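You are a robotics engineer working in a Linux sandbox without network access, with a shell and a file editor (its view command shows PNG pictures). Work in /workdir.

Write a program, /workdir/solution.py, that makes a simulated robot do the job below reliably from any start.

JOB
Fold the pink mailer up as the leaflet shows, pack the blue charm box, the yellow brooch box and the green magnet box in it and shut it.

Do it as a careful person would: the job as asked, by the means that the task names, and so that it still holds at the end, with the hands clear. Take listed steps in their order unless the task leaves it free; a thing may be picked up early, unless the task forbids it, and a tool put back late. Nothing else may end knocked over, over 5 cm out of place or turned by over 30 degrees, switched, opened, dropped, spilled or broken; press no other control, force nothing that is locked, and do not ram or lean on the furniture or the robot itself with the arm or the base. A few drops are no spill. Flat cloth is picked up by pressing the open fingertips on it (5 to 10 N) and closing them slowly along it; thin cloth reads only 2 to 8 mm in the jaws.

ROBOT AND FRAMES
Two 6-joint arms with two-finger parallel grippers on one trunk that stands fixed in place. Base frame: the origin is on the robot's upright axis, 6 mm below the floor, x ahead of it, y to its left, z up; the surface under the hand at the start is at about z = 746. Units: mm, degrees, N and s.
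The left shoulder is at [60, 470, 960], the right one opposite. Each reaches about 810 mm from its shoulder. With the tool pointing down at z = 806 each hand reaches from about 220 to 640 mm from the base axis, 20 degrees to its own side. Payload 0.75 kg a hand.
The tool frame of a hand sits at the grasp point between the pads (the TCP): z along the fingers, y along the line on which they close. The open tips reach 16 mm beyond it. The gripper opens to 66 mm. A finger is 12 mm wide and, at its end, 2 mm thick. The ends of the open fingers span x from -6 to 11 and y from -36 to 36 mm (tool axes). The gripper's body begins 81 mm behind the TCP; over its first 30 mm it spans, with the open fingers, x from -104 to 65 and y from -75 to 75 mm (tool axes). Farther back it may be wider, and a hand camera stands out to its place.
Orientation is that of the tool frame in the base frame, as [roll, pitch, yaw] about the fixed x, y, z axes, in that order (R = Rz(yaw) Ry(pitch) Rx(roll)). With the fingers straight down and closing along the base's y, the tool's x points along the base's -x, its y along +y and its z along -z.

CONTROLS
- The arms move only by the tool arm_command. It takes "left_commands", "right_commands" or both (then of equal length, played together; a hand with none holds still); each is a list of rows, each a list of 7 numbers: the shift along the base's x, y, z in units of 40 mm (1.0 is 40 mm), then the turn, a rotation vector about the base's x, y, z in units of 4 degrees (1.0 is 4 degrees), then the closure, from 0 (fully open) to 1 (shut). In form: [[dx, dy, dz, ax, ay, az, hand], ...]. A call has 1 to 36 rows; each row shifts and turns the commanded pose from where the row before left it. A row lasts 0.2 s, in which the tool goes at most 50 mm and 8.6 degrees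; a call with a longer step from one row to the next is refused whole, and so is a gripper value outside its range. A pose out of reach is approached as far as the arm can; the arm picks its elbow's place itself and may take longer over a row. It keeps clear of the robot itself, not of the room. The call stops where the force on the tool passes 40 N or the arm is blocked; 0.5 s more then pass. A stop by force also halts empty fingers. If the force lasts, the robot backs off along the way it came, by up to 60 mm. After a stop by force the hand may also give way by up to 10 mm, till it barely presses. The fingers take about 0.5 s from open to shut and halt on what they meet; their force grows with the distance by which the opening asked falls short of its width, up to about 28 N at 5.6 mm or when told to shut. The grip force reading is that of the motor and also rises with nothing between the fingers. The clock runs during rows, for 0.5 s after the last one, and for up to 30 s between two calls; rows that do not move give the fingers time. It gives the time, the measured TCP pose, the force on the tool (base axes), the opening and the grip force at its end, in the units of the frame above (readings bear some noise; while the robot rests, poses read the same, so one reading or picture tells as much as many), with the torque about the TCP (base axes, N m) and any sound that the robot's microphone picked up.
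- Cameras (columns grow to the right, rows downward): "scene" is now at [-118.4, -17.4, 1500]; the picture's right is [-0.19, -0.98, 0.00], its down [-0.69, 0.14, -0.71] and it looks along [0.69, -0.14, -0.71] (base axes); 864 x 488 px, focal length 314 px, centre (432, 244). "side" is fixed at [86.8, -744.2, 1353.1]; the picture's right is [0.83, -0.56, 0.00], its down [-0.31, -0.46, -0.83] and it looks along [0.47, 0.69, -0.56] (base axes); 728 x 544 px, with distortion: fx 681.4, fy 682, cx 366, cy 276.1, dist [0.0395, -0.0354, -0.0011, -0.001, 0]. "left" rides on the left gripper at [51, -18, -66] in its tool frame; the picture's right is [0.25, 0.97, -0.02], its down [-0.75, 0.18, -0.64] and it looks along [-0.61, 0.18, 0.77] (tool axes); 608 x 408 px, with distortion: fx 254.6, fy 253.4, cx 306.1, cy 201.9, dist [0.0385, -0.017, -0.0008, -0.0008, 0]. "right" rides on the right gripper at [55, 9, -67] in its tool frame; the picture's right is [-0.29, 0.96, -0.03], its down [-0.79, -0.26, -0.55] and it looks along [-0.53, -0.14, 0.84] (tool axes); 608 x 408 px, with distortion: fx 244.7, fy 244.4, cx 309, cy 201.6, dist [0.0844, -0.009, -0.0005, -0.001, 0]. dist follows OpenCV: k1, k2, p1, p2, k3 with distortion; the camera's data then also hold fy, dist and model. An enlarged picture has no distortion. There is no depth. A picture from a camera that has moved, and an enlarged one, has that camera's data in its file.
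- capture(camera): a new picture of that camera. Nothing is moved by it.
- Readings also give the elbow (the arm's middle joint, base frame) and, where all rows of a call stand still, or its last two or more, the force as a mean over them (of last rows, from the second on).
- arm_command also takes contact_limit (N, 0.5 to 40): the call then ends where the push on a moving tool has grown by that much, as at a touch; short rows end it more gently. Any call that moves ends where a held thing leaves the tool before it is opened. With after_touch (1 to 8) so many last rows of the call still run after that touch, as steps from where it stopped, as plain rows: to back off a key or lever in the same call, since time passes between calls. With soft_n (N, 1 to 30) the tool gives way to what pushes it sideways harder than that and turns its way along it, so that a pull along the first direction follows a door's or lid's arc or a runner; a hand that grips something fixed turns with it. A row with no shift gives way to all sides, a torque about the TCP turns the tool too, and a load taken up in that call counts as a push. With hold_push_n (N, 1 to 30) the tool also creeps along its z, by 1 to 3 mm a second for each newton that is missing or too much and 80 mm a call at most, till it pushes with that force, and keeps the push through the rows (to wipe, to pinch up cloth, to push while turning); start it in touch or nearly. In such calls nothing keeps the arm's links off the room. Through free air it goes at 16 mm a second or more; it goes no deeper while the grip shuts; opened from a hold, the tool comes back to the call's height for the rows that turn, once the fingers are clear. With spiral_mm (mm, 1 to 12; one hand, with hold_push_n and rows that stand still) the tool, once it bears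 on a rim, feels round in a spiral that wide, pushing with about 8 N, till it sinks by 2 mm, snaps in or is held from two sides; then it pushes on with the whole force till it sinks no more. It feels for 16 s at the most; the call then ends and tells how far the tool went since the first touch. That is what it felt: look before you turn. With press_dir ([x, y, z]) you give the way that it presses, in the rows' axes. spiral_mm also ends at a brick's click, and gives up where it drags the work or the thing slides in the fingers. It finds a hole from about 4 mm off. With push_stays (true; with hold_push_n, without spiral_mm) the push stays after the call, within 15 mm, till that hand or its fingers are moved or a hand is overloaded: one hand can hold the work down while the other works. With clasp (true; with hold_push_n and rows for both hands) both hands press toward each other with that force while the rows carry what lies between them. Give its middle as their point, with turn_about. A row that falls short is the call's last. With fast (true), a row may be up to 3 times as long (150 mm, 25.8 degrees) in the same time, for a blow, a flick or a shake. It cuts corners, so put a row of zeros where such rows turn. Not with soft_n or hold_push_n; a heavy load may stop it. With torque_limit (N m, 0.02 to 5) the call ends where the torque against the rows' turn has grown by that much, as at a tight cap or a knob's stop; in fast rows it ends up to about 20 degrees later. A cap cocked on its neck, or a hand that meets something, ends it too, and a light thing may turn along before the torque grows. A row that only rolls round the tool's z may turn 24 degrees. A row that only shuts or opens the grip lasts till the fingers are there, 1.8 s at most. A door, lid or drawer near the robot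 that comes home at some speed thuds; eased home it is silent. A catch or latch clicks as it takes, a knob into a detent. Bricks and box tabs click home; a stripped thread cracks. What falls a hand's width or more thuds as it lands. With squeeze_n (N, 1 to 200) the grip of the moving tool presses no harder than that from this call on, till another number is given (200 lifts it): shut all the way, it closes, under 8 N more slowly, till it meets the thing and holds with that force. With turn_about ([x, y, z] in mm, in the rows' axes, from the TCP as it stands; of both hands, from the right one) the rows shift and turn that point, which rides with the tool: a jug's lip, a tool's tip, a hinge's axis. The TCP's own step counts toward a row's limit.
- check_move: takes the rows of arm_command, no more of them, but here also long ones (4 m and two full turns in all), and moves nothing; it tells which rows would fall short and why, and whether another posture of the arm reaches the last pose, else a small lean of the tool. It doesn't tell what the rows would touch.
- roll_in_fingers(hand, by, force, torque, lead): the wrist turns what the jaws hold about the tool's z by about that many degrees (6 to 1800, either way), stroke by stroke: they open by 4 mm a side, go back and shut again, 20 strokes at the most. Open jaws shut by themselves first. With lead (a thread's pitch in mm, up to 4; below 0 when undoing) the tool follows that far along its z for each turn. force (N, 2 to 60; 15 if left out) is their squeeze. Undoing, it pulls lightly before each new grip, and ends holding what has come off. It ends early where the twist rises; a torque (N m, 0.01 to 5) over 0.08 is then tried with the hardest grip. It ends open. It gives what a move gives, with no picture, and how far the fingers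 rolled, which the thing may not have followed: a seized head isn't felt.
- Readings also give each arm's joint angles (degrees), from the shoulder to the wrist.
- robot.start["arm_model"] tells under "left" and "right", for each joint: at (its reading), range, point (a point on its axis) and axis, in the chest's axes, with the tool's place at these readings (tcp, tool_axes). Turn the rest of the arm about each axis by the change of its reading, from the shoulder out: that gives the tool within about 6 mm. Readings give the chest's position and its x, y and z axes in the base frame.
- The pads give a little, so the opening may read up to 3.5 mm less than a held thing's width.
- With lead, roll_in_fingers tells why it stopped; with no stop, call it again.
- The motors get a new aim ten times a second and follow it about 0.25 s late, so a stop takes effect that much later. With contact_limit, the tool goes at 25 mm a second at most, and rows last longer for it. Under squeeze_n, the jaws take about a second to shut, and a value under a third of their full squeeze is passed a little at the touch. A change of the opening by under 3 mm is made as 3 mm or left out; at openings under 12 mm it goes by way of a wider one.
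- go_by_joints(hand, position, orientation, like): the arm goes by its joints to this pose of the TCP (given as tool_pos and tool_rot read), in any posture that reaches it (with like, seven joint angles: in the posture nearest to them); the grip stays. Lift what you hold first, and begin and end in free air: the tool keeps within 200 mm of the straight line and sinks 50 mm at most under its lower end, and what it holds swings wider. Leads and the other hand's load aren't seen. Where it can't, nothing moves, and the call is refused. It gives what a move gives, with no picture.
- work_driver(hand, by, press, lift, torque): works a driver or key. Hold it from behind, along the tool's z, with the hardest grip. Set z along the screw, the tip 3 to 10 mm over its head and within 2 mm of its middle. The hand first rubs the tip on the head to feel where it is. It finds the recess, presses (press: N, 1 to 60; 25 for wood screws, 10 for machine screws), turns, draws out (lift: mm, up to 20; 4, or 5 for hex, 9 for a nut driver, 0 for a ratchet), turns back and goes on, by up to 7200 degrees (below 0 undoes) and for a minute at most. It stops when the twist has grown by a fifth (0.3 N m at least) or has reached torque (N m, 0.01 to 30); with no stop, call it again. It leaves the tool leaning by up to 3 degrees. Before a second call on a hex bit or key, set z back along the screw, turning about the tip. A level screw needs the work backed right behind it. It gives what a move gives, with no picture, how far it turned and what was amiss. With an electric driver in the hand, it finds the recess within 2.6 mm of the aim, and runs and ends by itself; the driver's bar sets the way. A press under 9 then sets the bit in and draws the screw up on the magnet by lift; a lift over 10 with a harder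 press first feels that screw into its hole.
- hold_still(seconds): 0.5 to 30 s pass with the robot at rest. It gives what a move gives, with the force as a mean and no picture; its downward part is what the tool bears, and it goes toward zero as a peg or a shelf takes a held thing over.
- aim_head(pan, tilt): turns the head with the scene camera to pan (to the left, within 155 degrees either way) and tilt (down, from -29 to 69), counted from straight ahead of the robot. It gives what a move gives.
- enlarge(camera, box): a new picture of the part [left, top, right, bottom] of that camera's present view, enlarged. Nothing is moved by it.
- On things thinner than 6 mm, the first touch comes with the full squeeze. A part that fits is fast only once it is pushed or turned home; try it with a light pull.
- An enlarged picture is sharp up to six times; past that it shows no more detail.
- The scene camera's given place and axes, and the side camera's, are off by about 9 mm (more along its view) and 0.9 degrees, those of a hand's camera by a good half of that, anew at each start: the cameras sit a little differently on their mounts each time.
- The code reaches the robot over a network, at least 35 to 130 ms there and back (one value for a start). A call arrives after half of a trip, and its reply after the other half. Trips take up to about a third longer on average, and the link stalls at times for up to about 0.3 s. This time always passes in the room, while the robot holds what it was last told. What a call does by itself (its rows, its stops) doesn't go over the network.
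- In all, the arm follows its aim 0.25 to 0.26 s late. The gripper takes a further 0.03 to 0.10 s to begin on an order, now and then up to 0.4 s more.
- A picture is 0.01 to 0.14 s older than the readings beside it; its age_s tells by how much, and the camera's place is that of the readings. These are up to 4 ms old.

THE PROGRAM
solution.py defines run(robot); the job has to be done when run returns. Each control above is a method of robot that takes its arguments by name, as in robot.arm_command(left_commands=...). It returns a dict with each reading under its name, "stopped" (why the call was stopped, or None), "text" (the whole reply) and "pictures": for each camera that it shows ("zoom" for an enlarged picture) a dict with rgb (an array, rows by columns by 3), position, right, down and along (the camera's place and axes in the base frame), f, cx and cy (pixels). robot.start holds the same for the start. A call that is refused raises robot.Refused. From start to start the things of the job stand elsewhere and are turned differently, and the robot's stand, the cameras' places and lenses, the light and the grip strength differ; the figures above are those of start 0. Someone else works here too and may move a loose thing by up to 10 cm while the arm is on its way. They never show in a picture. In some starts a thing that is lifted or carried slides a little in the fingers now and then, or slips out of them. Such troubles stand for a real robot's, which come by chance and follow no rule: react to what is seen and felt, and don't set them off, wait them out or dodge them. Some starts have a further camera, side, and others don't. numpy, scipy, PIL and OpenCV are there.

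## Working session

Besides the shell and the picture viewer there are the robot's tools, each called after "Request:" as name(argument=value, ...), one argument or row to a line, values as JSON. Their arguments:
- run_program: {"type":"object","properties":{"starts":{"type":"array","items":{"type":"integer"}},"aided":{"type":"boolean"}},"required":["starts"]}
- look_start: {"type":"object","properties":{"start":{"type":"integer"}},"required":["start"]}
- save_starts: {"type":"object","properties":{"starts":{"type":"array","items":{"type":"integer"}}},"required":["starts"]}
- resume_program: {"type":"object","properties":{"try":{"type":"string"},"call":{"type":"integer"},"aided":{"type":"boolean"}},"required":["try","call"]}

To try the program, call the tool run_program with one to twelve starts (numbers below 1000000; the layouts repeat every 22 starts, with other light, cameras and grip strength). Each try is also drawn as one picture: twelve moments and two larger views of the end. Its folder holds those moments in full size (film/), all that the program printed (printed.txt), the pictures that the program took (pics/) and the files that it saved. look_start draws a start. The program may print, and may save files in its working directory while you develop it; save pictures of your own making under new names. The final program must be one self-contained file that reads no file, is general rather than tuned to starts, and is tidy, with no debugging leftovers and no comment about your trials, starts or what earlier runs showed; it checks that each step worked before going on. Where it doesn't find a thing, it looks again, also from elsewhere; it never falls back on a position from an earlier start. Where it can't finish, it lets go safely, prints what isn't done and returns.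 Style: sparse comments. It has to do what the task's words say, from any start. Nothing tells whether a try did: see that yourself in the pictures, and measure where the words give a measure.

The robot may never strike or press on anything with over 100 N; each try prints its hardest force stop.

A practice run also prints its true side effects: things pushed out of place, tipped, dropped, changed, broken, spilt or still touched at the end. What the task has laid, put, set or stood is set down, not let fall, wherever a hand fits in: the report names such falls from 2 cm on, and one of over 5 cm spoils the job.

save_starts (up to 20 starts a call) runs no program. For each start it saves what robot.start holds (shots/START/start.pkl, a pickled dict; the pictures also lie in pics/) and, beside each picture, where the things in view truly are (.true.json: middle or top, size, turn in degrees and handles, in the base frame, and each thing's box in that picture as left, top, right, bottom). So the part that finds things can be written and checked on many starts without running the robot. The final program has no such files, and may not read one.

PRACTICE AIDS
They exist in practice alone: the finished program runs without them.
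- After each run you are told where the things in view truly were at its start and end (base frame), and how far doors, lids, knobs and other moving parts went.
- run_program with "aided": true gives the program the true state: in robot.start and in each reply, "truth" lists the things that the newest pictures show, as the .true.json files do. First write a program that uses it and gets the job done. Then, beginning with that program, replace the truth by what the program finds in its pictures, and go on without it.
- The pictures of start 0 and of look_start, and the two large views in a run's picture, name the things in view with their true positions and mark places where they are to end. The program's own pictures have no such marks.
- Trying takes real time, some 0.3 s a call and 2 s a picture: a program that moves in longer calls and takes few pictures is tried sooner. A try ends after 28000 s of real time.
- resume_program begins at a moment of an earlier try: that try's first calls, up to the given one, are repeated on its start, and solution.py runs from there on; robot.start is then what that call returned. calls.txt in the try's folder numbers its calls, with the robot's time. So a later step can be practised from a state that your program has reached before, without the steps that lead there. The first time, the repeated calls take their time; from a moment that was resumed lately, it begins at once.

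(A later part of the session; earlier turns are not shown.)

```bash
cd /workdir && wc -l src/*.py exp/*.py && cat src/a_arm.py
```

```text
   326 src/a_arm.py
   324 src/b_vis.py
    95 src/c_box.py
   196 src/d_plan.py
    77 src/dbg.py
   143 src/e_see.py
   374 src/f_fold.py
   153 src/g_pack.py
   324 src/h_job.py
    28 src/kin0.py
    16 src/vis0.py
    35 exp/cal.py
     5 exp/e.py
     4 exp/e1.py
    14 exp/e2.py
    57 exp/e3.py
    21 exp/e4.py
    24 exp/e5.py
    27 exp/e6.py
    15 exp/e7.py
    37 exp/e8.py
    53 exp/h.py
    25 exp/t2.py
     6 exp/w.py
  2379 total
"""Folds a roll-end mailer, packs three small boxes in it and shuts it.

Lengths are in mm and angles in degrees. The world frame is the base frame with z = 0 on the table.
"""
import re
from collections import Counter, namedtuple
from contextlib import suppress
from copy import copy

import cv2
import numpy as np
from scipy.optimize import least_squares
from scipy.sparse.csgraph import dijkstra
from scipy.spatial import cKDTree
from scipy.spatial.transform import Rotation

TABLE = np.array([0.0, 0.0, 742.0])  # first guess only; the cameras measure the true height
X, Y, Z = np.eye(3)


class Trouble(Exception):
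    """A step did not work."""


class OutOfReach(Trouble):
    """A path leaves the arm's range."""


class Moved(Trouble):
    """A thing is no longer where it was seen."""


def vec(*values):
    return np.array(values, float)


def unit(v):
    return v / (np.linalg.norm(v, axis=-1, keepdims=True) + 1e-12)


def cs(angle):
    return np.cos(np.radians(angle)), np.sin(np.radians(angle))


def bearing(y, x):
    return np.degrees(np.arctan2(y, x))


def wrap(angle, period=360):
    return (angle + period / 2) % period - period / 2


def about(axis, angle):
    """The rotation about a unit axis, for one angle or an array of them."""
    c, s = cs(np.asarray(angle, float)[..., None, None])
    K = np.array([[0, -axis[2], axis[1]], [axis[2], 0, -axis[0]], [-axis[1], axis[0], 0]])
    return np.eye(3) + s * K + (1 - c) * (K @ K)


def ry(angle):
    return about(Y, angle)


def rz(angle):
    return about(Z, angle)


def turn(rotvec):
    return cv2.Rodrigues(np.radians(np.asarray(rotvec, float)))[0]


def rotvec(R):
    return Rotation.from_matrix(R).as_rotvec(degrees=True)


def apply(frame, points):
    return np.asarray(points, float) @ frame[1].T + frame[0]


def compose(a, b):
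    return apply(a, b[0]), a[1] @ b[1]


def invert(frame):
    return -frame[0] @ frame[1], frame[1].T


# ---------------------------------------------------------------- arms

UPPER_ARM, CRANK, FOREARM, HAND = 305.94, 11.31, 300.0, 199.7
TIP = vec(2.85, 0, 16)  # midway between the fingers' ends, from the TCP
OPEN = 66.0
DOWN = ry(180)
STIFFNESS = vec(130, 190, 260, 45, 55, 30)  # N m / rad
JOINT_LOW = vec(-170, -100, 35, -171, -102, -171)
JOINT_HIGH = vec(170, 67, 160, 171, 123, 171)
Way = namedtuple("Way", "p R gap push", defaults=(None, np.zeros(3)))


def chain(q, side):
    """The TCP's pose, and each joint's axis and place."""
    q = np.moveaxis(q, -1, 0)
    waist = rz(side * q[0])
    shoulder = vec(60, -470 * side, 960) + 0 * waist[..., 0]
    elbow = shoulder + (waist @ ry(q[1] + CRANK))[..., 2] * UPPER_ARM
    fore = waist @ ry(q[1] + q[2]) @ rz(side * q[3])
    wrist = elbow + fore[..., 2] * FOREARM
    R = fore @ ry(q[4]) @ rz(side * q[5])
    axes = [side * waist[..., 2], waist[..., 1], waist[..., 1], side * fore[..., 2], fore[..., 1], side * R[..., 2]]
    places = [shoulder, shoulder, elbow, wrist, wrist, wrist]
    return wrist + R[..., 2] * HAND, R, np.stack(axes, -2), np.stack(places, -2)


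def solve_joints(p, R, side, near=None):
    x, y, z = np.moveaxis(p - R[..., 2] * HAND - vec(60, -470 * side, 960), -1, 0)
    d = np.sqrt(x * x + y * y + z * z)
    heading, slope = bearing(y, x), bearing(np.hypot(x, y), z)
    a, b = (np.degrees(np.arccos(np.clip((m * m + d * d - n * n) / (2 * m * d), -1, 1)))
            for m, n in ((UPPER_ARM, FOREARM), (FOREARM, UPPER_ARM)))
    W = np.moveaxis(ry(-slope - b) @ rz(-heading) @ R, (-2, -1), (0, 1))
    q = np.stack([side * heading, slope - a - CRANK, a + b + CRANK, side * bearing(W[1, 2], W[0, 2]),
                  bearing(np.hypot(W[0, 2], W[1, 2]), W[2, 2]), side * bearing(W[2, 1], -W[2, 0])], -1)
    if near is None:
        return q
    options = [near + wrap(o - near) for o in (q, q * [1, 1, 1, 1, -1, 1] + [0, 0, 0, 180, 0, 180])]
    return min(options, key=lambda o: np.abs(o - near).sum())


def joint_margin(q):
    return np.minimum(q - JOINT_LOW, JOINT_HIGH - q).min(-1)


class Servo:
    """Learns how far the soft joints trail their command, and leads them by that much."""

    def __init__(self, side):
        self.side = side
        # the command's offset (6), the joints' dead bands (6), their sag (5), the band's growth with load
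        self.state = np.r_[np.zeros(6), 0.16, 0.65, 0.45, 0.12, 0.2, 0.2, -0.2, -0.12, 0, 0, 0, 0.06]
        self.cov = np.diag(np.r_[4, 4, 6, 1, 1, 1, 0.07, 0.25, 0.15, 0.1, 0.1, 0.1,
                                 0.08, 0.08, 0.5, 0.5, 1, 0.02] ** 2)

    def terms(self, q, sense):
        """Maps the state to the lead of the TCP's position and orientation."""
        p, R, axes, places = chain(q, self.side)
        J = np.r_[np.radians(np.cross(axes, p - places)).T, axes.T]
        load = np.zeros(6)
        for mass, centre, n in ((0.8, 0.35 * places[1] + 0.65 * places[2], 2), (0.7, places[2:4].mean(0), 3),
                                (0.75, places[3] + R @ [-20, 0, 100], 6)):
            load[:n] -= 0.00981 * mass * np.cross(axes, centre - places)[:n, 2]
        offset = np.eye(6)
        offset[3:, 3:] = R
        return np.c_[offset, J * sense, (J * load)[:, 1:], J[:, 1] * sense[1] * abs(load[1])]

    def command(self, q, sense):
        p, R = chain(q, self.side)[:2]
        lead = self.terms(q, sense) @ self.state
        return p + lead[:3], turn(lead[3:]) @ R

    def give(self, q, push):
        """How far the joints yield when the fingers' ends push with this force."""
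        p, R, axes, places = chain(q, self.side)
        return np.degrees(np.cross(axes, (p + R @ TIP)[..., None, :] - places) @ push / 1000 / STIFFNESS)

    def drift(self, mm):
        self.cov[:6, :6] += np.diag([mm ** 2] * 3 + [(mm / 7) ** 2] * 3)

    def learn(self, q, sense, reached):
        p, R = chain(q, self.side)[:2]
        H = self.terms(q, sense)
        self.drift(max(0, np.linalg.norm(p - reached[0]) - 9))
        gain = self.cov @ H.T @ np.linalg.inv(H @ self.cov @ H.T + np.diag([0.7, 0.7, 1.0] + [0.06] * 3))
        self.state += gain @ np.r_[p - reached[0], rotvec(R @ reached[1].T)]
        self.cov -= gain @ H @ self.cov


class Arm:
    """One arm. Its poses are those of the point between the fingers' ends, in the world frame."""

    def __init__(self, robot, name):
        self.robot, self.name = robot, name
        self.side = 1 if name == "right" else -1
        self.base = (-TABLE, np.eye(3))
        self.zeros = np.zeros(6)
        self.mount = self.wide = self.partner = None
        self.servo = Servo(self.side)
        self.note(robot.start)
        self.goal, self.sense = self.joints.copy(), np.zeros(6)
        self.sent = self.servo.command(self.goal, self.sense)
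        self.gap, self.squeeze, self.push = OPEN, 200, np.zeros(3)
        self.clicks, self.loaded = 0, None

    def note(self, reply):
        self.reply = reply
        self.reading = (vec(*reply[self.name + "_tool_pos"]),
                        Rotation.from_euler("xyz", reply[self.name + "_tool_rot"], degrees=True).as_matrix())
        self.joints = solve_joints(*self.reading, self.side, np.delete(reply[self.name + "_joint angles"], 2))
        self.width = reply[self.name + "_grip_width"]

    def forward(self, q):
        p, R = chain(q + self.zeros, self.side)[:2]
        return compose(self.base, (p + R @ TIP, R))

    def inverse(self, p, R, near=None):
        p, R = compose(invert(self.base), (p - R @ TIP, R))
        return solve_joints(p, R, self.side, near) - self.zeros

    @property
    def pose(self):
        return self.forward(self.joints)

    @property
    def aim(self):
        return self.forward(self.goal)

    @property
    def shoulder(self):
        return apply(self.base, vec(60, -470 * self.side, 960))

    def trace(self, path, q):
        """Joint angles, opening and push in small steps along a list of Way."""
        extra = np.r_[self.gap, self.push]
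        steps = [np.r_[q, extra]]
        p0, R0 = self.forward(q)
        for p, R, gap, push in path:
            swing, new = rotvec(R @ R0.T), np.r_[extra[0] if gap is None else gap, push]
            n = int(max(np.linalg.norm(p - p0) / 8, np.linalg.norm(swing) / 3)) + 1
            for t in np.arange(1, n + 1) / n:
                q = self.inverse(p0 + (p - p0) * t, turn(swing * t) @ R0, q)
                steps.append(np.r_[q, extra + (new - extra) * t])
            p0, R0, extra = p, R, new
        return np.array(steps)

    def move(self, path, speed=60, free=False):
        """Follows a path; free says that it ends in the air."""
        steps = self.trace(path, self.goal)
        if joint_margin(steps[1:, :6]).min() < -1.5:
            raise OutOfReach(f"the {self.name} arm cannot follow its path")
        self.play(steps, speed, free)

    def play(self, steps, speed, free):
        points, R = map(np.array, zip(*map(self.forward, steps[:, :6])))
        change = np.abs(np.diff(steps, axis=0))
        spans = np.max([np.linalg.norm(np.diff(points, axis=0), axis=1) / speed,
                        np.linalg.norm(rotvec(R[1:] @ np.swapaxes(R[:-1], 1, 2)), axis=1) / 39,
                        change[:, :6].max(axis=1) / min(34.0, 10 + speed / 3),
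                        change[:, 6] / 60, change[:, 7:].max(axis=1) / 15], axis=0) + 1e-6
        clock = np.r_[0, np.cumsum(spans)]
        n = int(clock[-1] / 0.2) + 3
        pace = np.minimum(1, np.minimum(np.arange(1, n + 1) / 2, (np.arange(n, 0, -1) - 0.6) / 3))
        commands, last = [], self.goal + self.servo.give(self.goal, self.push)
        for t in np.cumsum(pace) / pace.sum() * clock[-1]:
            step = vec(*(np.interp(t, clock, column) for column in steps.T))
            self.goal, self.push = step[:6], step[7:]
            gap = 0 if step[6] < 4 else OPEN if step[6] > OPEN - 3.2 else step[6]
            if abs(gap - self.gap) > 3.1:
                self.gap = gap
            q = self.goal + self.servo.give(self.goal, self.push)
            self.sense, last = np.clip(self.sense + (q - last) / 0.06, -1, 1), q
            commands.append((*self.servo.command(q, self.sense), self.gap))
        self.send(commands + commands[-1:])
        self.goal = solve_joints(*chain(self.goal, self.side)[:2], self.side, self.joints)
        if free:
            self.servo.learn(self.goal, self.sense, self.reading)

    def row_to(self, p, R, gap):
        shift, swing = p - self.sent[0], rotvec(R @ self.sent[1].T)
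        share = 1 / max(1, np.linalg.norm(shift) / 48, np.linalg.norm(swing) / 8.4)
        self.sent = (self.sent[0] + shift * share, turn(swing * share) @ self.sent[1])
        return np.r_[shift * share / 40, swing * share / 4, np.clip(1 - gap / OPEN, 0, 1)].tolist()

    def send(self, commands):
        while commands:
            count = -(-len(commands) // (len(commands) // 36 + 1))
            rows = [self.row_to(*command) for command in commands[:count]]
            self.note(self.robot.arm_command(**{self.name + "_commands": rows}, squeeze_n=self.squeeze))
            self.clicks += self.reply["text"].count("click")
            self.servo.drift(20 if "out of reach" in self.reply["text"] else 0.5)
            if why := self.reply["stopped"]:
                count = int((re.findall(r"row (\d+)", why) or [count])[0])
                log('   stop', self.reply['left_force'], self.reply['right_force'])
                self.partner.follow_stop(self.reply)
                self.sent = self.servo.command(self.joints, np.zeros(6))
                self.servo.drift(8)
                if "left the tool" not in why or commands[count - 1][2] == 0:
                    self.goal, self.gap = self.joints.copy(), commands[count - 1][2]
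                    self.sense, self.push = np.zeros(6), np.zeros(3)
                    raise Trouble(f"the {self.name} arm was {why}")
            commands = commands[count:]

    def follow_stop(self, reply):
        """A stop of the other arm may have taken away this one's push, too; if so, builds it up again."""
        self.note(reply)
        self.servo.drift(6)
        if self.push.any() and reply[self.name + "_force"][2] < -0.5 * self.push[2]:
            way = Way(*self.aim, push=self.push)
            self.sent, self.push = self.servo.command(self.joints, np.zeros(6)), np.zeros(3)
            self.move([way])

    def grip(self, gap):
        self.gap = gap
        self.send([(*self.sent, gap)] * 2)

    def shift(self, by, speed=60, free=True):
        p, R = self.aim
        return self.move([Way(p + by, R)], speed, free)

    def swing(self, p, R, gap=None, q=None):
        """Goes through free air by the joints, raised where that way would sag."""
        q = self.inverse(p, R) if q is None else q
        if joint_margin(q) < -1.5:
            raise OutOfReach(f"the {self.name} arm cannot reach its aim")
        start = self.aim[0]
        steps = np.linspace(np.r_[self.goal, self.gap, self.push], np.r_[q, self.gap if gap is None else gap, 0, 0, 0], 30)
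        for step, on_line in zip(steps[1:], np.linspace(start, p, 30)[1:]):
            for _ in range(4):
                tcp, _, axes, places = chain(step[:6], self.side)
                J = np.radians(np.cross(axes[:3], tcp - places[:3])).T
                step[:3] += np.linalg.solve(J.T @ J + 0.3 * np.eye(3), J.T @ (on_line - self.forward(step[:6])[0]))
                step[:3] = np.clip(step[:3], JOINT_LOW[:3] - 1.5, JOINT_HIGH[:3] + 1.5)
        self.play(steps, 180, True)

    def park(self):
        self.swing(vec(330, -500 * self.side, 300), DOWN, OPEN)
```

```bash
cd /workdir && cat src/d_plan.py
```

```text
# ---------------------------------------------------------------- planning

DECK_FRONT, DECK_TOP = 182, 112
AMPLE, TOO_DEAR = 70, 350
# One moment of a motion: the poses to choose from, and the mailer's shape then.
Key = namedtuple("Key", "p R gap mailer push cost", defaults=(np.zeros(3), 0.0))
Price = namedtuple("Price", "cost joints gap")


class Clutter:
    """How far each spot of the table lies from the sharp edges of the things on it."""
    CORNER, STEP, SHAPE, HEIGHT = vec(60, -900), 3, (260, 520), 18

    def __init__(self):
        self.marks = np.zeros(self.SHAPE, np.uint8)
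        self.eye = self.map = None

    def look(self, view, mailer):
        level = np.log(view.rgb + 20)
        edges = np.abs(blur(level, 0.9) - blur(level, 2.2)).mean(axis=2)
        marks = np.uint8(edges > np.clip(2.5 * np.median(edges), 0.017, 0.03))
        _, labels, stats, _ = cv2.connectedComponentsWithStats(marks)
        marks &= stats[labels, cv2.CC_STAT_AREA] > 120
        pixels = view.grid(self.CORNER, self.SHAPE, self.STEP, 4)
        self.marks = np.where(view.inside(pixels), sample(marks, pixels), self.marks)
        self.eye = view.frame[0]
        self.erase(*(mailer.cloud([name]) for name in PANELS))

    def erase(self, *bodies):
        self.marks, eye = self.marks.copy(), self.eye
        for points in bodies:
            hull = cv2.convexHull(self.cells(eye + (points - eye) * (eye[2] - 4) / (eye[2] - points[:, 2:]))[:, ::-1].copy())
            cv2.polylines(cv2.fillConvexPoly(self.marks, hull, 0), [hull], True, 0, 5)
        self.map = cv2.distanceTransform(1 - self.marks, cv2.DIST_L2, 3) * self.STEP
        return self

    def cells(self, points):
        return np.int32(np.clip((points[..., :2] - self.CORNER) / self.STEP + 0.5, 0, np.subtract(self.SHAPE, 1)))

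    def room(self, points):
        cells = self.cells(points)
        return np.hypot(self.map[cells[..., 0], cells[..., 1]], np.clip(points[..., 2] - self.HEIGHT, 0, None))


def way_of(key, i):
    return Way(np.broadcast_to(key.p, key.R.shape[:2])[i], key.R[i], key.gap, key.push)


def fan(axis, step=6):
    """All hand orientations that close along this axis."""
    z = unit(np.cross(axis, vec(0.3, 0.5, 0.8)))
    z = unit(axis * axis[2] - Z + 1e-6 * z)
    R = about(axis, np.arange(0, 360, step)) @ np.column_stack([np.cross(axis, z), axis, z])
    return np.concatenate([R, R @ rz(180)])


def hand_balls(arm, gap):
    """The hand as balls: centre, radius and the clearance wished for."""
    balls = []
    for back in (7, 13, 20, 28, 37, 47, 59, 73):
        r, y = 0.75 + 0.167 * back, gap / 2 + 1.25 + 0.27 * min(back, 66)
        for x in np.linspace(r - 5.2 - 0.367 * min(back, 68), 5.2 + 0.23 * back - r, 3):
            balls += [(x, s * y, -back, r, back / 7 - 3) for s in (1, -1)]
    balls += [(-3.5, y, -102, 18, 10) for y in range(-60, 61, 20)]
    balls += [(-16, 0, -124, 28, 12), (-60, 0, -133, 26, 12), (-96, 0, -133, 27, 12), (50, 14 * arm.side, -96, 15, 10),
              (0, 0, -170, 36, 15), (0, 0, -212, 38, 15)]
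    return np.array(balls + [(x, 0, -4, 24, 10) for x in (-20, 20) if arm.loaded])


def arm_balls(arm, q, gap):
    balls = hand_balls(arm, gap)
    p, R, _, places = chain(q + arm.zeros, arm.side)
    hand = p[..., None, :] + (balls[:, :3] + TIP) @ np.swapaxes(R, -1, -2)
    t = vec(0.17, 0.34, 0.5)[:, None]
    forearm = places[..., 3:4, :] * (1 - t) + places[..., 2:3, :] * t
    return (apply(arm.base, np.concatenate([hand, forearm], -2)),
            np.r_[balls[:, 3], 32, 32, 32], np.r_[balls[:, 4], 15, 15, 15])


def awkwardness(q):
    return 0.1 * np.clip(12 - joint_margin(q), 0, None) ** 2 + 0.02 * np.clip(25 - np.abs(q[..., 4]), 0, None) ** 3


def line(a, b):
    """Small steps between two postures. Where the wrist is straight, only its bend changes."""
    if a[4] * b[4] < 0 and a[3] != b[3]:
        middle = a + (b - a) * a[4] / (a[4] - b[4])
        bend = np.eye(6)[4] * 12 * np.sign(a[4])
        return np.concatenate([line(a, middle + bend), line(middle + bend, middle - bend), line(middle - bend, b)])
    return np.linspace(a, b, int((np.abs(b - a) / [1.2, 1.2, 1.2, 3, 3, 5]).max()) + 2)


class Bench:
    """Both arms and what they have to keep clear of.

    An action is a generator: it first yields the Price of its motion, and moves only when it is resumed.
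    """

    def __init__(self, robot):
        self.robot = robot
        self.left, self.right = Arm(robot, "left"), Arm(robot, "right")
        self.left.partner, self.right.partner = self.right, self.left
        self.mailer = self.held = None
        self.clutter, self.locked, self.items = Clutter(), set(), {}

    def surroundings(self, arm, mailer):
        other = self.left if arm is self.right else self.right
        centres, radii, _ = arm_balls(other, other.goal, other.gap)
        rays = unit(np.random.default_rng(0).normal(size=(40, 3)))
        skin = (centres[:, None] + (radii[:, None, None] * 1.3 + 6) * rays).reshape(-1, 3)
        return cKDTree(np.r_[skin, mailer.cloud()], balanced_tree=False)

    def crowding(self, arm, q, gap, tree, least=-9):
        """By how much each ball comes too near to anything."""
        centres, radii, wished = arm_balls(arm, q, gap)
        x, y, z = np.moveaxis(centres, -1, 0)
        room = np.min([tree.query(centres, eps=0.05, distance_upper_bound=55)[0] - BOARD / 2,
                       z + 2, self.clutter.room(centres),
                       np.maximum(x - DECK_FRONT - arm.base[0][0], z - DECK_TOP),
                       np.maximum(np.hypot(x - arm.shoulder[0], y - arm.shoulder[1]) - 90, z - 250)], axis=0)
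        return np.clip(np.maximum(wished, least) + radii - room, 0, None)

    def choose(self, arm, keys):
        """Makes one choice of pose that suits all the keys. Returns a function from a key to its Way."""
        q = np.array([arm.inverse(key.p, key.R) for key in keys])
        costs = np.where(joint_margin(q) > 0, awkwardness(q) + keys[0].cost, np.inf)
        for cost, key, joints in zip(costs, keys, q):
            if key.push.any():  # near its shoulder an arm is too stiff to press gently
                cost += np.clip(300 - np.linalg.norm((key.p - arm.shoulder)[..., :2], axis=-1), 0, None) ** 2 / 40
                cost += 20 * np.clip(2 - joint_margin(joints + arm.servo.give(joints, key.push)), 0, None) ** 2
        for t in np.argsort(np.arange(len(keys)) % 5):
            usable = np.flatnonzero(costs.max(0) < TOO_DEAR)
            if len(usable):
                short = self.crowding(arm, q[t, usable], keys[t].gap, self.surroundings(arm, keys[t].mailer)) ** 2
                costs[t, usable] += short.max(-1) + 0.1 * short.sum(-1)
        motion = (np.diff(q, axis=0) ** 2).sum((0, 2)) / 200 + ((q[0] - arm.goal) ** 2).sum(1) / 5000
        best = (costs.sum(0) + motion + 1e6 * (costs.max(0) >= TOO_DEAR)).argmin()
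        yield Price(costs[:, best].max(), q[-1, best], keys[-1].gap)
        log_plan(self, arm, keys, [best] * len(keys), costs[:, best])
        return lambda key: way_of(key, best)

    @staticmethod
    def cheapest(actions):
        """The first of these actions that has ample room, else the least cramped one; and its price."""
        priced = []
        for action in actions:
            price = next(action)
            priced.append((price.cost + 15 * len(priced), action, price))
            if price.cost < AMPLE:
                break
        return min(priced, key=lambda entry: entry[0])[1:]

    def do(self, *actions):
        action, price = self.cheapest(actions)
        if price.cost >= TOO_DEAR:
            raise OutOfReach("the hand has no clear way")
        next(action, None)

    def travel(self, arm, way):
        """Goes by the joints through free air, round whatever is in the way."""
        goal, gap = arm.inverse(way.p, way.R), arm.gap if way.gap is None else way.gap
        for _ in range(4):
            arm.play(self.route(arm, goal, gap), 180, True)
            if np.abs(arm.joints - goal).max() < 20 and np.linalg.norm(arm.pose[0] - way.p) < 14:
                return
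            log('   miss', arm.joints, goal, arm.pose[0] - way.p, arm.reply[arm.name + '_force'])
        raise Trouble(f"the {arm.name} hand does not get to its aim")

    def route(self, arm, goal, gap):
        """Steps of joint angles, opening and push. The opening changes on the first leg."""
        start, tree, rng = arm.goal, self.surroundings(arm, self.mailer), np.random.default_rng(0)

        def price(a, b):
            q, gaps = line(a, b), {gap, arm.gap if b is start else gap}
            short = np.max([self.crowding(arm, q, g, tree, 14).max(-1) for g in gaps], axis=0)
            return len(q) + (short ** 2 + 10 * np.clip(short - 9, 0, None) ** 2).sum() + awkwardness(q).sum() / 10

        nodes = [start, goal]
        if price(goal, start) > len(line(start, goal)) + 40:
            for i, t in enumerate(np.resize([0, 1, 0.5, 0, 1, 0.25, 0.75], 120)):
                p, R = arm.forward(start + (goal - start) * t)
                aside = rng.uniform([-70, -70, 20], [30, 70, 170]) - R[:, 2] * rng.uniform(0, 50)
                q = arm.inverse(p + (aside if i > 1 else -40 * R[:, 2]), R)
                if len(nodes) < 22 and joint_margin(q) > 2 and price(q, q) < 5:
                    nodes.append(q)
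        prices = [[price(a, b) + 5 if j < i else 0 for j, b in enumerate(nodes)] for i, a in enumerate(nodes)]
        before = dijkstra(np.array(prices), directed=False, indices=1, return_predecessors=True)[1]
        steps, i, extra = [], 0, np.r_[arm.gap, arm.push]
        while i != 1:
            leg = line(nodes[i], nodes[before[i]])
            steps.extend(np.c_[leg, np.linspace(extra, vec(gap, 0, 0, 0), len(leg))])
            i, extra = before[i], steps[-1][6:]
        log_travel(self, arm, np.array(steps)[:, :6], gap, tree)
        return np.array(steps)
```

```bash
cd /workdir && cat src/f_fold.py
```

```text
# ---------------------------------------------------------------- handling card

def tilt_of(R):
    return np.degrees(np.arccos(np.clip(-R[..., 2, 2], -1, 1)))


def shifted(key, by, **changes):
    return key._replace(p=key.p + by, push=np.zeros(3), **changes)


def backed(key, distance, **changes):
    return shifted(key, -distance * key.R[..., 2], **changes)


def leaning(closing, pointing, leans):
    """Hand orientations that close along one axis, each both ways round, and what their lean costs."""
    R = about(closing, leans) @ np.column_stack([np.cross(closing, pointing), closing, pointing])
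    return np.concatenate([R, R @ rz(180)]), np.tile(leans, 2) ** 2 / 300


def between(rows, step=12):
    """Fills in rows of numbers so that none changes by more than a step."""
    rows = np.array(rows, float).reshape(len(rows), -1)
    parts = [np.linspace(a, b, int(np.abs(b - a).max() / step) + 2)[1:] for a, b in zip(rows, rows[1:])]
    return np.concatenate([rows[:1]] + parts)


def sprung(rest, bent):
    """The angle to which a crease springs back."""
    return 0.6 * bent if bent > rest else min(rest, bent + max(12, 0.4 * (rest - bent)))


def side_panels(s):
    return [f"{SIDES[s]} {part}" for part in ("outer wall", "wall top", "inner wall")]


class Folder(Bench):
    def shapes(self, names, rows):
        return [self.mailer.bent(dict(zip(names, row))) for row in between(rows)]

    def hold(self, s):
        """The left hand pins side s to the table: by its flat strip, else by its wall.

        The fingers lie across that wall until the lid needs the room.
        """
        m, arm = self.mailer, self.left
        if s in self.locked:
            u, height, gap, inward = -22, 66.5, 50, 0.15
            spots, over, tilt, force = ([(91, 0)], 0, 36, 17) if self.items else ([(89, 0)], 18, 62, 20)
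        else:
            u, height, gap, inward, over, tilt, force = 0, BOARD, OPEN, 0, 0, 45, 22
            spots = [(v, t) for v in (183, 193, 203, 211) for t in range(-36, 37, 6)]
        R = np.concatenate([fan(rz(t) @ m.place[1] @ X) for _, t in spots])
        v, t = np.repeat(spots, len(R) // len(spots), axis=0).T
        cost = (v - v[0]) / 4 + np.abs(t) / 10 + 1e3 * (v + 33 * cs(np.abs(t))[1] > 219)
        p = apply(m.place, np.c_[0 * v + u, s * v, 0 * v + height])
        key = Key(p + over * R[..., 2] + (5.2 + over / 4) * np.sign(R[:, 2, :1]) * R[..., 0], R, gap, m,
                  -force * m.place[1] @ (Z + s * inward * Y), cost + np.abs(tilt_of(R) - tilt) * (0.2 + 4 * inward))
        keys = [shifted(key, 45 * Z), shifted(key, 10 * Z), shifted(key, 0 * Z), key]
        ways = list(map((yield from self.choose(arm, keys)), keys))
        self.approach(arm, ways[0])
        arm.move(ways[1:2], 50, True)
        arm.move([ways[2], ways[3]._replace(push=key.push / 2)], 25)
        felt = np.linalg.norm(arm.reply["left_force"])
        arm.move([ways[3]._replace(push=key.push * np.clip(14.5 / felt, 0.5, 1))], 25)
        self.held = s
        log('   hold', felt, np.int_(arm.reply['left_force']), arm.pose[0] - ways[3].p)

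    def approach(self, arm, way):
        self.travel(arm, way)

    def rest(self, arm):
        """Takes a hand out of the way and out of the view."""
        p = vec(330, -480 * arm.side, 250)
        if np.linalg.norm(arm.aim[0] - p) > 70:
            roll = np.clip(arm.goal[5], -120, 120) - arm.inverse(p, DOWN)[5]
            self.travel(arm, Way(p, DOWN @ rz(arm.side * roll)))

    def stand_back(self, above):
        """Turns the right hand's camera on the mailer, from the side or from above."""
        arm, middle = self.right, self.mailer.place[0] + 50 * Z
        sight = unit(vec(0, 0.05, -1) if above else vec(-0.1, 0.66, -0.75))
        R = ry(-bearing(sight[0], -sight[2])) @ rz(90) @ ry(10 - bearing(sight[1], -sight[2])) @ DOWN
        p = middle - (220 if above else 300) * sight
        if np.linalg.norm(arm.aim[0] - p) > 30 or arm.gap < OPEN:
            self.travel(arm, Way(p, R, OPEN))

    def let_go(self):
        if self.held:
            self.held = None
            self.left.shift(50 * Z)
            self.rest(self.left)

    def blocked(self, shape, shifts):
        """How badly the mailer would run into other things when shifted by each of these."""
        low = shape.cloud()[::5]
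        room = self.clutter.room(low[low[:, 2] < 30] + shifts[:, None])
        return (np.clip(1 - room / 12, 0, None) ** 2).sum(-1)

    def track(self, goal, swing):
        """The mailer's shapes on its way over the table, round the other things."""
        p, Q = self.mailer.place
        detours = np.mgrid[-120:121:10, -160:161:10, 0:1].reshape(3, -1).T
        shapes, detour = [self.mailer], np.zeros(3)
        for t in np.linspace(0, 1, 4 + int(abs(swing) / 12))[1:]:
            shape = self.mailer.moved((p + (goal - p) * t, rz(swing * t) @ Q))
            cost = self.blocked(shape, detours) + ((detours - detour) ** 2 + detours ** 2).sum(1) / 4000
            detour = detours[cost.argmin()] * (t < 1)
            shapes.append(shape.moved((shape.place[0] + detour, shape.place[1])))
        return shapes

    def drag(self, goal, swing):
        """Slides the flat blank with both fingertips pressed on one of its small panels."""
        arm, (R, cost) = self.right, leaning(X, -Z, np.arange(-40, 41, 5))
        spots = [(0, -126, 0), (0, -192, 2), (178, -106, 8), (0, 126, 4), (178, 106, 12)]
        u, v, extra = np.repeat(spots, len(R), axis=0).T
        R, cost = np.tile(R, (len(spots), 1, 1)), np.tile(cost, len(spots)) * 4 + extra
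        tips = np.c_[u, v, BOARD + 5.2 * np.abs(R[:, 2, 0])]
        shapes = self.track(goal, swing)
        leads = rz(np.linspace(0, np.clip(swing / 2, -20, 20), len(shapes)))  # the card turns less than the hand
        keys = [Key(apply(m.place, tips), lead @ m.place[1] @ R, OPEN, m, -14 * Z, cost) for m, lead in zip(shapes, leads)]
        keys = [shifted(keys[0], z * Z) for z in (45, 10, 0)] + keys + [shifted(keys[-1], z * Z) for z in (0, 45)]
        ways = list(map((yield from self.choose(arm, keys)), keys))
        self.approach(arm, ways[0])
        arm.move(ways[1:2], 50, True)
        arm.move([ways[2], ways[2]._replace(push=-7 * Z)], 25)
        higher = np.clip(arm.pose[0] - ways[2].p, -3, 3) * Z
        pulls = 4.5 * unit(np.gradient([way.p for way in ways[3:-2]], axis=0))
        arm.move([Way(way.p + higher, way.R, OPEN, way.push + pull) for way, pull in zip(ways[3:], pulls)], 35)
        log('   drag', np.degrees(arm.pose[1][2, 1]), arm.reply['right_force'], arm.pose[0] - ways[-3].p, apply(invert(self.mailer.place), ways[2].p))
        self.mailer = keys[-1].mailer
        arm.move([Way(*arm.pose), Way(arm.pose[0] + 45 * Z, arm.pose[1])], 50, True)

    def slide(self, goal, swing):
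        """Takes the mailer by its front wall and slides it over the table."""
        R, cost = leaning(X, -Z, np.arange(-45, 46, 5))
        spots = np.repeat([(-56.5, v, 44) for v in (-45, 45)], len(R), axis=0)
        keys = [Key(apply(m.place, spots), m.place[1] @ np.r_[R, R], BOARD, m, cost=np.r_[cost, cost])
                for m in self.track(goal, swing)]
        yield from self.stroke([backed(keys[0], d, gap=34) for d in (60, 40, 0)], keys, keys[-1:], 0.5, True)

    def prise(self, name, edge, angle, spans=(OPEN,)):
        """Pinches the flat card between an edge and a fingertip pressed on it, and rocks a panel up by that edge.

        A first, narrower pinch only feels for the edge, so that the second one can reach well over a slit.
        """
        m, arm, panel = self.mailer, self.right, PANELS[name]
        out, axis = m.place[1] @ panel.out, m.place[1] @ panel.axis
        R, cost = leaning(out, -Z, np.arange(-30, 31, 3))
        edge = m.at(name, *edge, 0) * [1, 1, 0]

        def key(finger, x, z, tilt, force=0, gap=OPEN):
            T = about(axis, tilt)
            p = edge + out * x + z * Z - finger * T @ out * (gap + 1) / 2
            return Key(p, T @ R, gap, m.bent({name: max(tilt, m[name])}), -force * Z, 20 * cost)

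        def tip(finger):
            p, Q = arm.pose
            p = p + finger * Q[:, 1] * np.sign(Q[:, 1] @ out) * (arm.width + 1) / 2 - edge
            return p @ out, p[2]

        def go(speed, *keys, free=False):
            arm.move(map(pick, keys), speed, free)
            if VERB > 2 and speed < 5: log('     ', vec(*tip(1)), vec(*tip(-1)), arm.width, arm.reply['right_finger_force'], arm.reply['right_force'], 'wall', self.robot.T.get(name, {}).get('now'))

        pick = yield from self.choose(arm, [key(1, 4, 45, -7), key(1, 4, 0, -7), backed(key(-1, -63, 5, angle), 25)]
                                      + [key(-1, -63, 3, tilt, 12) for tilt in np.linspace(angle, 0, 4)])
        self.approach(arm, pick(key(1, 4, 45, -7, 0, spans[0])))
        beside, slack, table = 3.5, 12, None
        for span in spans:
            go(40, key(1, beside, 20, -7, 0, span), free=True)
            for beside in beside + vec(0, 1.5, 4, 7):
                go(25, key(1, beside, 13, -7, 0, span), key(1, beside, 9, -7, 0, span), free=True)
                if table is None:
                    go(20, key(1, beside, 3, -7, 0, span), key(1, beside, 3, -7, 8, span))
                    table = tip(1)[1]
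                else:
                    go(20, key(1, beside, table + 1, -7, 0, span))
                go(20, key(1, beside, table, -7, 8, span))
                landed, table = tip(1)
                go(20, key(1, beside, table, -3, 8, span), key(-1, beside - span - 1, table + BOARD, 2, 11, span))
                x, card = tip(-1)
                if card > table + 1.3:
                    break
                table = None
            else:
                raise Trouble(f"the edge of the {name} cannot be felt")
            level = np.degrees((table + 0.9 - card) / span)
            for _ in range(4):
                go(20, key(-1, x, card, level, 8, span), key(-1, x, card, level, 12, span))
                if abs(low := table + 0.8 - tip(1)[1]) < 0.5:
                    break
                level += np.degrees(low / span)
            arm.squeeze = 10 if span < OPEN else 18
            arm.grip(span - slack)
            if VERB > 1 or 1: log('      gripped', table, landed, vec(*tip(1)), x, vec(*tip(-1)), arm.reply['right_finger_force'], arm.reply['right_force'])
            if span < OPEN:
                beside, slack = beside + tip(1)[0] + 1.5 - landed, 10
                arm.squeeze = 1  # opening the jaws under this push would jolt the arm
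                arm.shift(12 * Z)
                arm.squeeze = 200
        rocking = [key(-1, x, card, level + tilt, 12 + tilt / 10, arm.width)._replace(gap=arm.gap)
                   for tilt in np.linspace(3, angle, 7)]
        go(5, *rocking)
        log('      rocked', arm.width, arm.reply['right_finger_force'], np.int_(arm.reply['right_force']), self.robot.T.get(name, {}).get('now'))
        arm.squeeze = 200
        loose = key(-1, x, card, level + angle)
        go(40, loose, backed(loose, 25))

    def follow(self, ways, speed, tag):
        for i in range(0, len(ways), CHUNK):
            self.right.move(ways[i:i + CHUNK], speed)
            self.peek(tag)

    def stroke(self, coming, there, back, dwell, grip=False, slow=0):
        """Comes up to the card, leads it there (the last keys slowly), lets the crease set and leads it back."""
        arm = self.right
        leaving = [backed(back[-1], distance, gap=26 if grip else back[-1].gap) for distance in (0, 45)]
        pick = yield from self.choose(arm, coming + there + back + leaving)
        self.approach(arm, pick(coming[0]))
        arm.move([pick(coming[1])], 50, True)
        arm.move(map(pick, coming[2:]), 35)
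        if grip:
            arm.grip(0)
        self.peek("met")
        self.follow(list(map(pick, there[:len(there) - slow])), 60, "there")
        if slow:
            self.follow(list(map(pick, there[-slow:])), 2.5, "slow")
        self.robot.hold_still(seconds=dwell)
        self.peek("set")
        self.follow(list(map(pick, back)), 60, "back")
        self.mailer = back[-1].mailer
        arm.move(map(pick, leaving), 60)

    def bend(self, name, spot, pointing, leans, names, there, back, dwell=8, scoop=0, push=None):
        """Takes a panel by its faces and leads it there and back. A low one is first scooped up to an angle."""
        m, panel = self.mailer, PANELS[name]
        R, cost = leaning(Z, pointing, leans)
        edge = m.at(name, *vec(*spot, 0) + (panel.length - (vec(*spot, 0) - panel.origin) @ panel.out) * panel.out)
        low = scoop and m[name] < scoop and edge[2] < 90
        gap = 40 if low else 34

        def key(shape):
            return Key(shape.at(name, *spot, 0), shape.frame(name)[1] @ R, BOARD, shape, cost=cost)

        keys = list(map(key, self.shapes(names, [[scoop if low and n == name else m[n] for n in names]] + there)))
        first = keys[0]
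        coming = [backed(first, distance, gap=gap) for distance in (60, 40, 0)]
        if low:
            out, under = m.place[1] @ panel.out, min(edge[2], 20)
            raised = shifted(first, first.mailer.normal(name) * (gap - BOARD) / 2, gap=gap)
            outside = edge + 9 * out + (2.5 - under + 5.2 * np.abs(first.R[:, 2, :1])) * Z
            beside = shifted(raised, outside - first.p, mailer=m)
            coming = [shifted(beside, 35 * Z), shifted(beside, 10 * Z), beside,
                      shifted(beside, -(9 + under) * out), raised, first]
        if push:
            keys = [k._replace(push=-np.interp(k.mailer[names[0]], *push) * Z) for k in keys]
        back = list(map(key, self.shapes(names, there[-1:] + back)))
        yield from self.stroke(coming, keys, back, dwell, True, 2 * bool(push))

    def raise_front_wall(self, v):
        return self.bend("front wall", (-101, v), X, np.arange(-40, 41, 5), ["front wall"], [[128]], [[80]], 3, 70)

    def press_front_wall(self, v, most):
        """Folds the raised wall so far over that it springs back to upright."""
        name = "front wall"
        R = self.mailer.place[1] @ np.concatenate([
            about(X, lean) @ ry(-tilt) @ rz(np.arange(0, 360, 30)) @ DOWN
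            for lean in range(-30, 31, 15) for tilt in range(10, 61, 10)])

        def key(shape, clear=0):
            n = shape.normal(name)
            p = shape.at(name, -109, v, -BOARD / 2 - clear) - (np.abs(n @ R) @ vec(5.2, 2, 0))[:, None] * n
            return Key(p, R, 0, shape, -np.interp(shape[name], [125, 150], [0, 9]) * Z)

        yield from self.stroke([key(self.mailer, clear) for clear in (30, 12, 0)],
                               list(map(key, self.shapes([name], [self.mailer[name], most - 9, most]))),
                               [key(shape, 4) for shape in self.shapes([name], [most - 6, 86])], 7, slow=2)

    def fold_back_wall(self, most):
        """Leads the back wall by the lid, which is bent back out of the way by it."""
        names = ["back wall", "lid", "right lid wing"]
        rows = [(10, 14, 45), (45, 16, 45), (80, 12, 10), (102, 6, 0), (112, -20, 0), (140, -70, 0), (most, 68 - most, 0)]
        return self.bend(names[2], (182, -106), Y, np.arange(-40, 41, 5), names,
                         [row for row in rows if row[0] > self.mailer[names[0]]], [(125, -70, -5), (96, -50, -8)],
                         7, 45, ([85, 102, 150], [2, 8, 10]))

    def fold_ear(self, s, end, most):
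        names = [f"{ENDS[end]} wall", f"{SIDES[s]} {ENDS[end]} ear"]
        ear = self.mailer[names[1]]
        return self.bend(names[1], (98 * end, 124 * s), -end * X, s * end * np.arange(-30, 86, 5), names,
                         [(90, min(most, ear + 20)), (90, most)], [(92, sprung(ear, most))], 8 if most > 90 else 3)

    def raise_side(self, s):
        names = side_panels(s)
        return self.bend(names[2], (0, 198 * s), -s * Y, np.arange(-40, 41, 5), names,
                         [(max(20, self.mailer[names[0]]), 8, 42), (84, 9, 36)], [(50, 2, 22)], 4, 50)

    def roll_side(self, s):
        """One finger tips the inner wall over the ears; both then pinch it and draw its tabs down into the slots."""
        m, arm = self.mailer, self.right
        names, out, clicks = side_panels(s), s * m.place[1] @ Y, arm.clicks
        R, cost = leaning(out, -Z, np.arange(-30, 31, 5))

        def key(outer, top, inner, along, tilt):
            shape, T = m.bent(dict(zip(names, (outer, top, inner)))), about(np.cross(Z, out), tilt)
            tip = shape.at(names[2], 0, s * (163.2 + along), -BOARD / 2)
            gap = min(OPEN, (m.at("bottom", 0, s * 95, 0) - tip) @ out + 2 * max(0, tilt + 3))
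            return Key(tip + T @ out * gap / 2, T @ R, gap, shape, cost=3 * cost)

        rows = np.array([(47, 0, 22, 32, 55), (90, 4, 24, 32, 45), (90, 30, 30, 34, 28), (90, 60, 36, 41, 10),
                         (90, 95, 45, 50, -6), (90, 85, 75, 43, -6), (90, 70, 110, 42, -3)])
        now, totals = [m[n] for n in names], rows[:, :3].sum(1)
        first = now + [np.interp(sum(now), totals, column) for column in rows[:, 3:].T]
        keys = [key(*row) for row in between([first, *rows[totals > np.clip(sum(now), 100, 240)]], 10)]
        keys = [shifted(keys[0], d * (out if sum(now) < 150 else Z)) for d in (40, 18)] + keys
        leaving = [backed(keys[-1], d, gap=56) for d in (0, 50)]
        pick = yield from self.choose(arm, keys + leaving)
        self.travel(arm, pick(keys[0]))
        arm.move([pick(keys[1])], 50, True)
        self.follow(list(map(pick, keys[2:3] + keys[3:-8])), 40, "roll")
        self.follow(list(map(pick, keys[3:][-8:])), 20, "roll")
        arm.grip(0)
        self.peek("pinched")
        pinch = keys[-1]._replace(gap=0)
        if arm.width > 13:  # the tabs have caught on the floor
            arm.move([pick(key(90, 70, 110, 42, 8)._replace(p=pinch.p, gap=0)), pick(pinch)])
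        for arm.squeeze, down, push in ((6, 2, 6), (9, 5, 13), (12, 8, 20)):
            if arm.clicks < clicks + 2:
                arm.move([pick(pinch._replace(p=pinch.p - down * Z, push=-push * Z))], 10)
                self.peek("pushed")
        if arm.clicks >= clicks + 2:
            self.locked.add(s)
        arm.squeeze, self.mailer = 200, pinch.mailer
        arm.move([Way(*arm.pose, 56), pick(leaving[-1])], 60)

    def fold_wing(self, s, most):
        """Towards the end of this stroke the hand presses the flap back."""
        names, flap = [f"{SIDES[s]} lid wing", "tuck flap"], self.mailer["tuck flap"]
        rows = [(angle, flap if angle < 125 else -55) for angle in (min(most, 124), min(most, 126), most)]
        return self.bend(names[0], (192, 120 * s), -X, s * np.arange(15, 61, 5), names,
                         rows, rows[1::-1] + [(sprung(self.mailer[names[0]], most), flap)])

    def fold_flap(self, s, most):
        return self.bend("tuck flap", (268, 30 * s), -X, s * np.arange(0, 61, 5), ["tuck flap"], [[most]], [[most * 0.6]])

    def shut(self):
        """One finger pushes the lid over while the other steers its flap behind the front wall."""
        m, arm = self.mailer, self.right
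        ahead = -m.place[1] @ X
        R, cost = leaning(ahead, -Z, np.arange(-40, 41, 5))

        def key(lid, flap, tilt, gap):
            shape, T = m.bent({"lid": lid, "tuck flap": flap}), about(np.cross(ahead, Z), tilt)
            tip = shape.at("lid", np.interp(lid, [-35, 0, 25], [218, 205, 180]), 0, -BOARD / 2)
            return Key(tip + T @ ahead * (gap + 2) / 2, T @ R, gap, shape, cost=cost)

        flap, lid = m["tuck flap"], np.clip(m["lid"], 30, 56)
        tipping, tucking = ([key(*row) for row in between(rows)] for rows in (
            [(m["lid"], flap, 40, 0), (lid, flap, 102 - lid, 0), (lid, flap, 102 - lid, OPEN),
             (lid, flap, 66 - lid, OPEN), (lid, 118, 46 - lid, 46)],
            [(lid + 3, 124, 43 - lid, 41), (60, 124, -14, 41), (72, 118, -12, 43), (74, 110, -6, 52), (77, 100, 16, 54), (90, 90, 8, 52)]))
        keys = [shifted(tipping[0], -d * m.normal("lid") + d * Z / 2) for d in (30, 14)] + tipping + tucking
        away = shifted(keys[-1], 60 * Z)
        pick = yield from self.choose(arm, keys + [away])
        self.travel(arm, pick(keys[0]))
        arm.move([pick(keys[1])], 50, True)
        self.follow(list(map(pick, tipping)), 40, "tip")
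        self.follow(list(map(pick, tucking)), 40, "tuck")
        arm.move([pick(keys[-1]._replace(push=-9 * Z))])
        self.robot.hold_still(seconds=10)
        self.mailer = away.mailer
        arm.move([pick(away)], 40)
```

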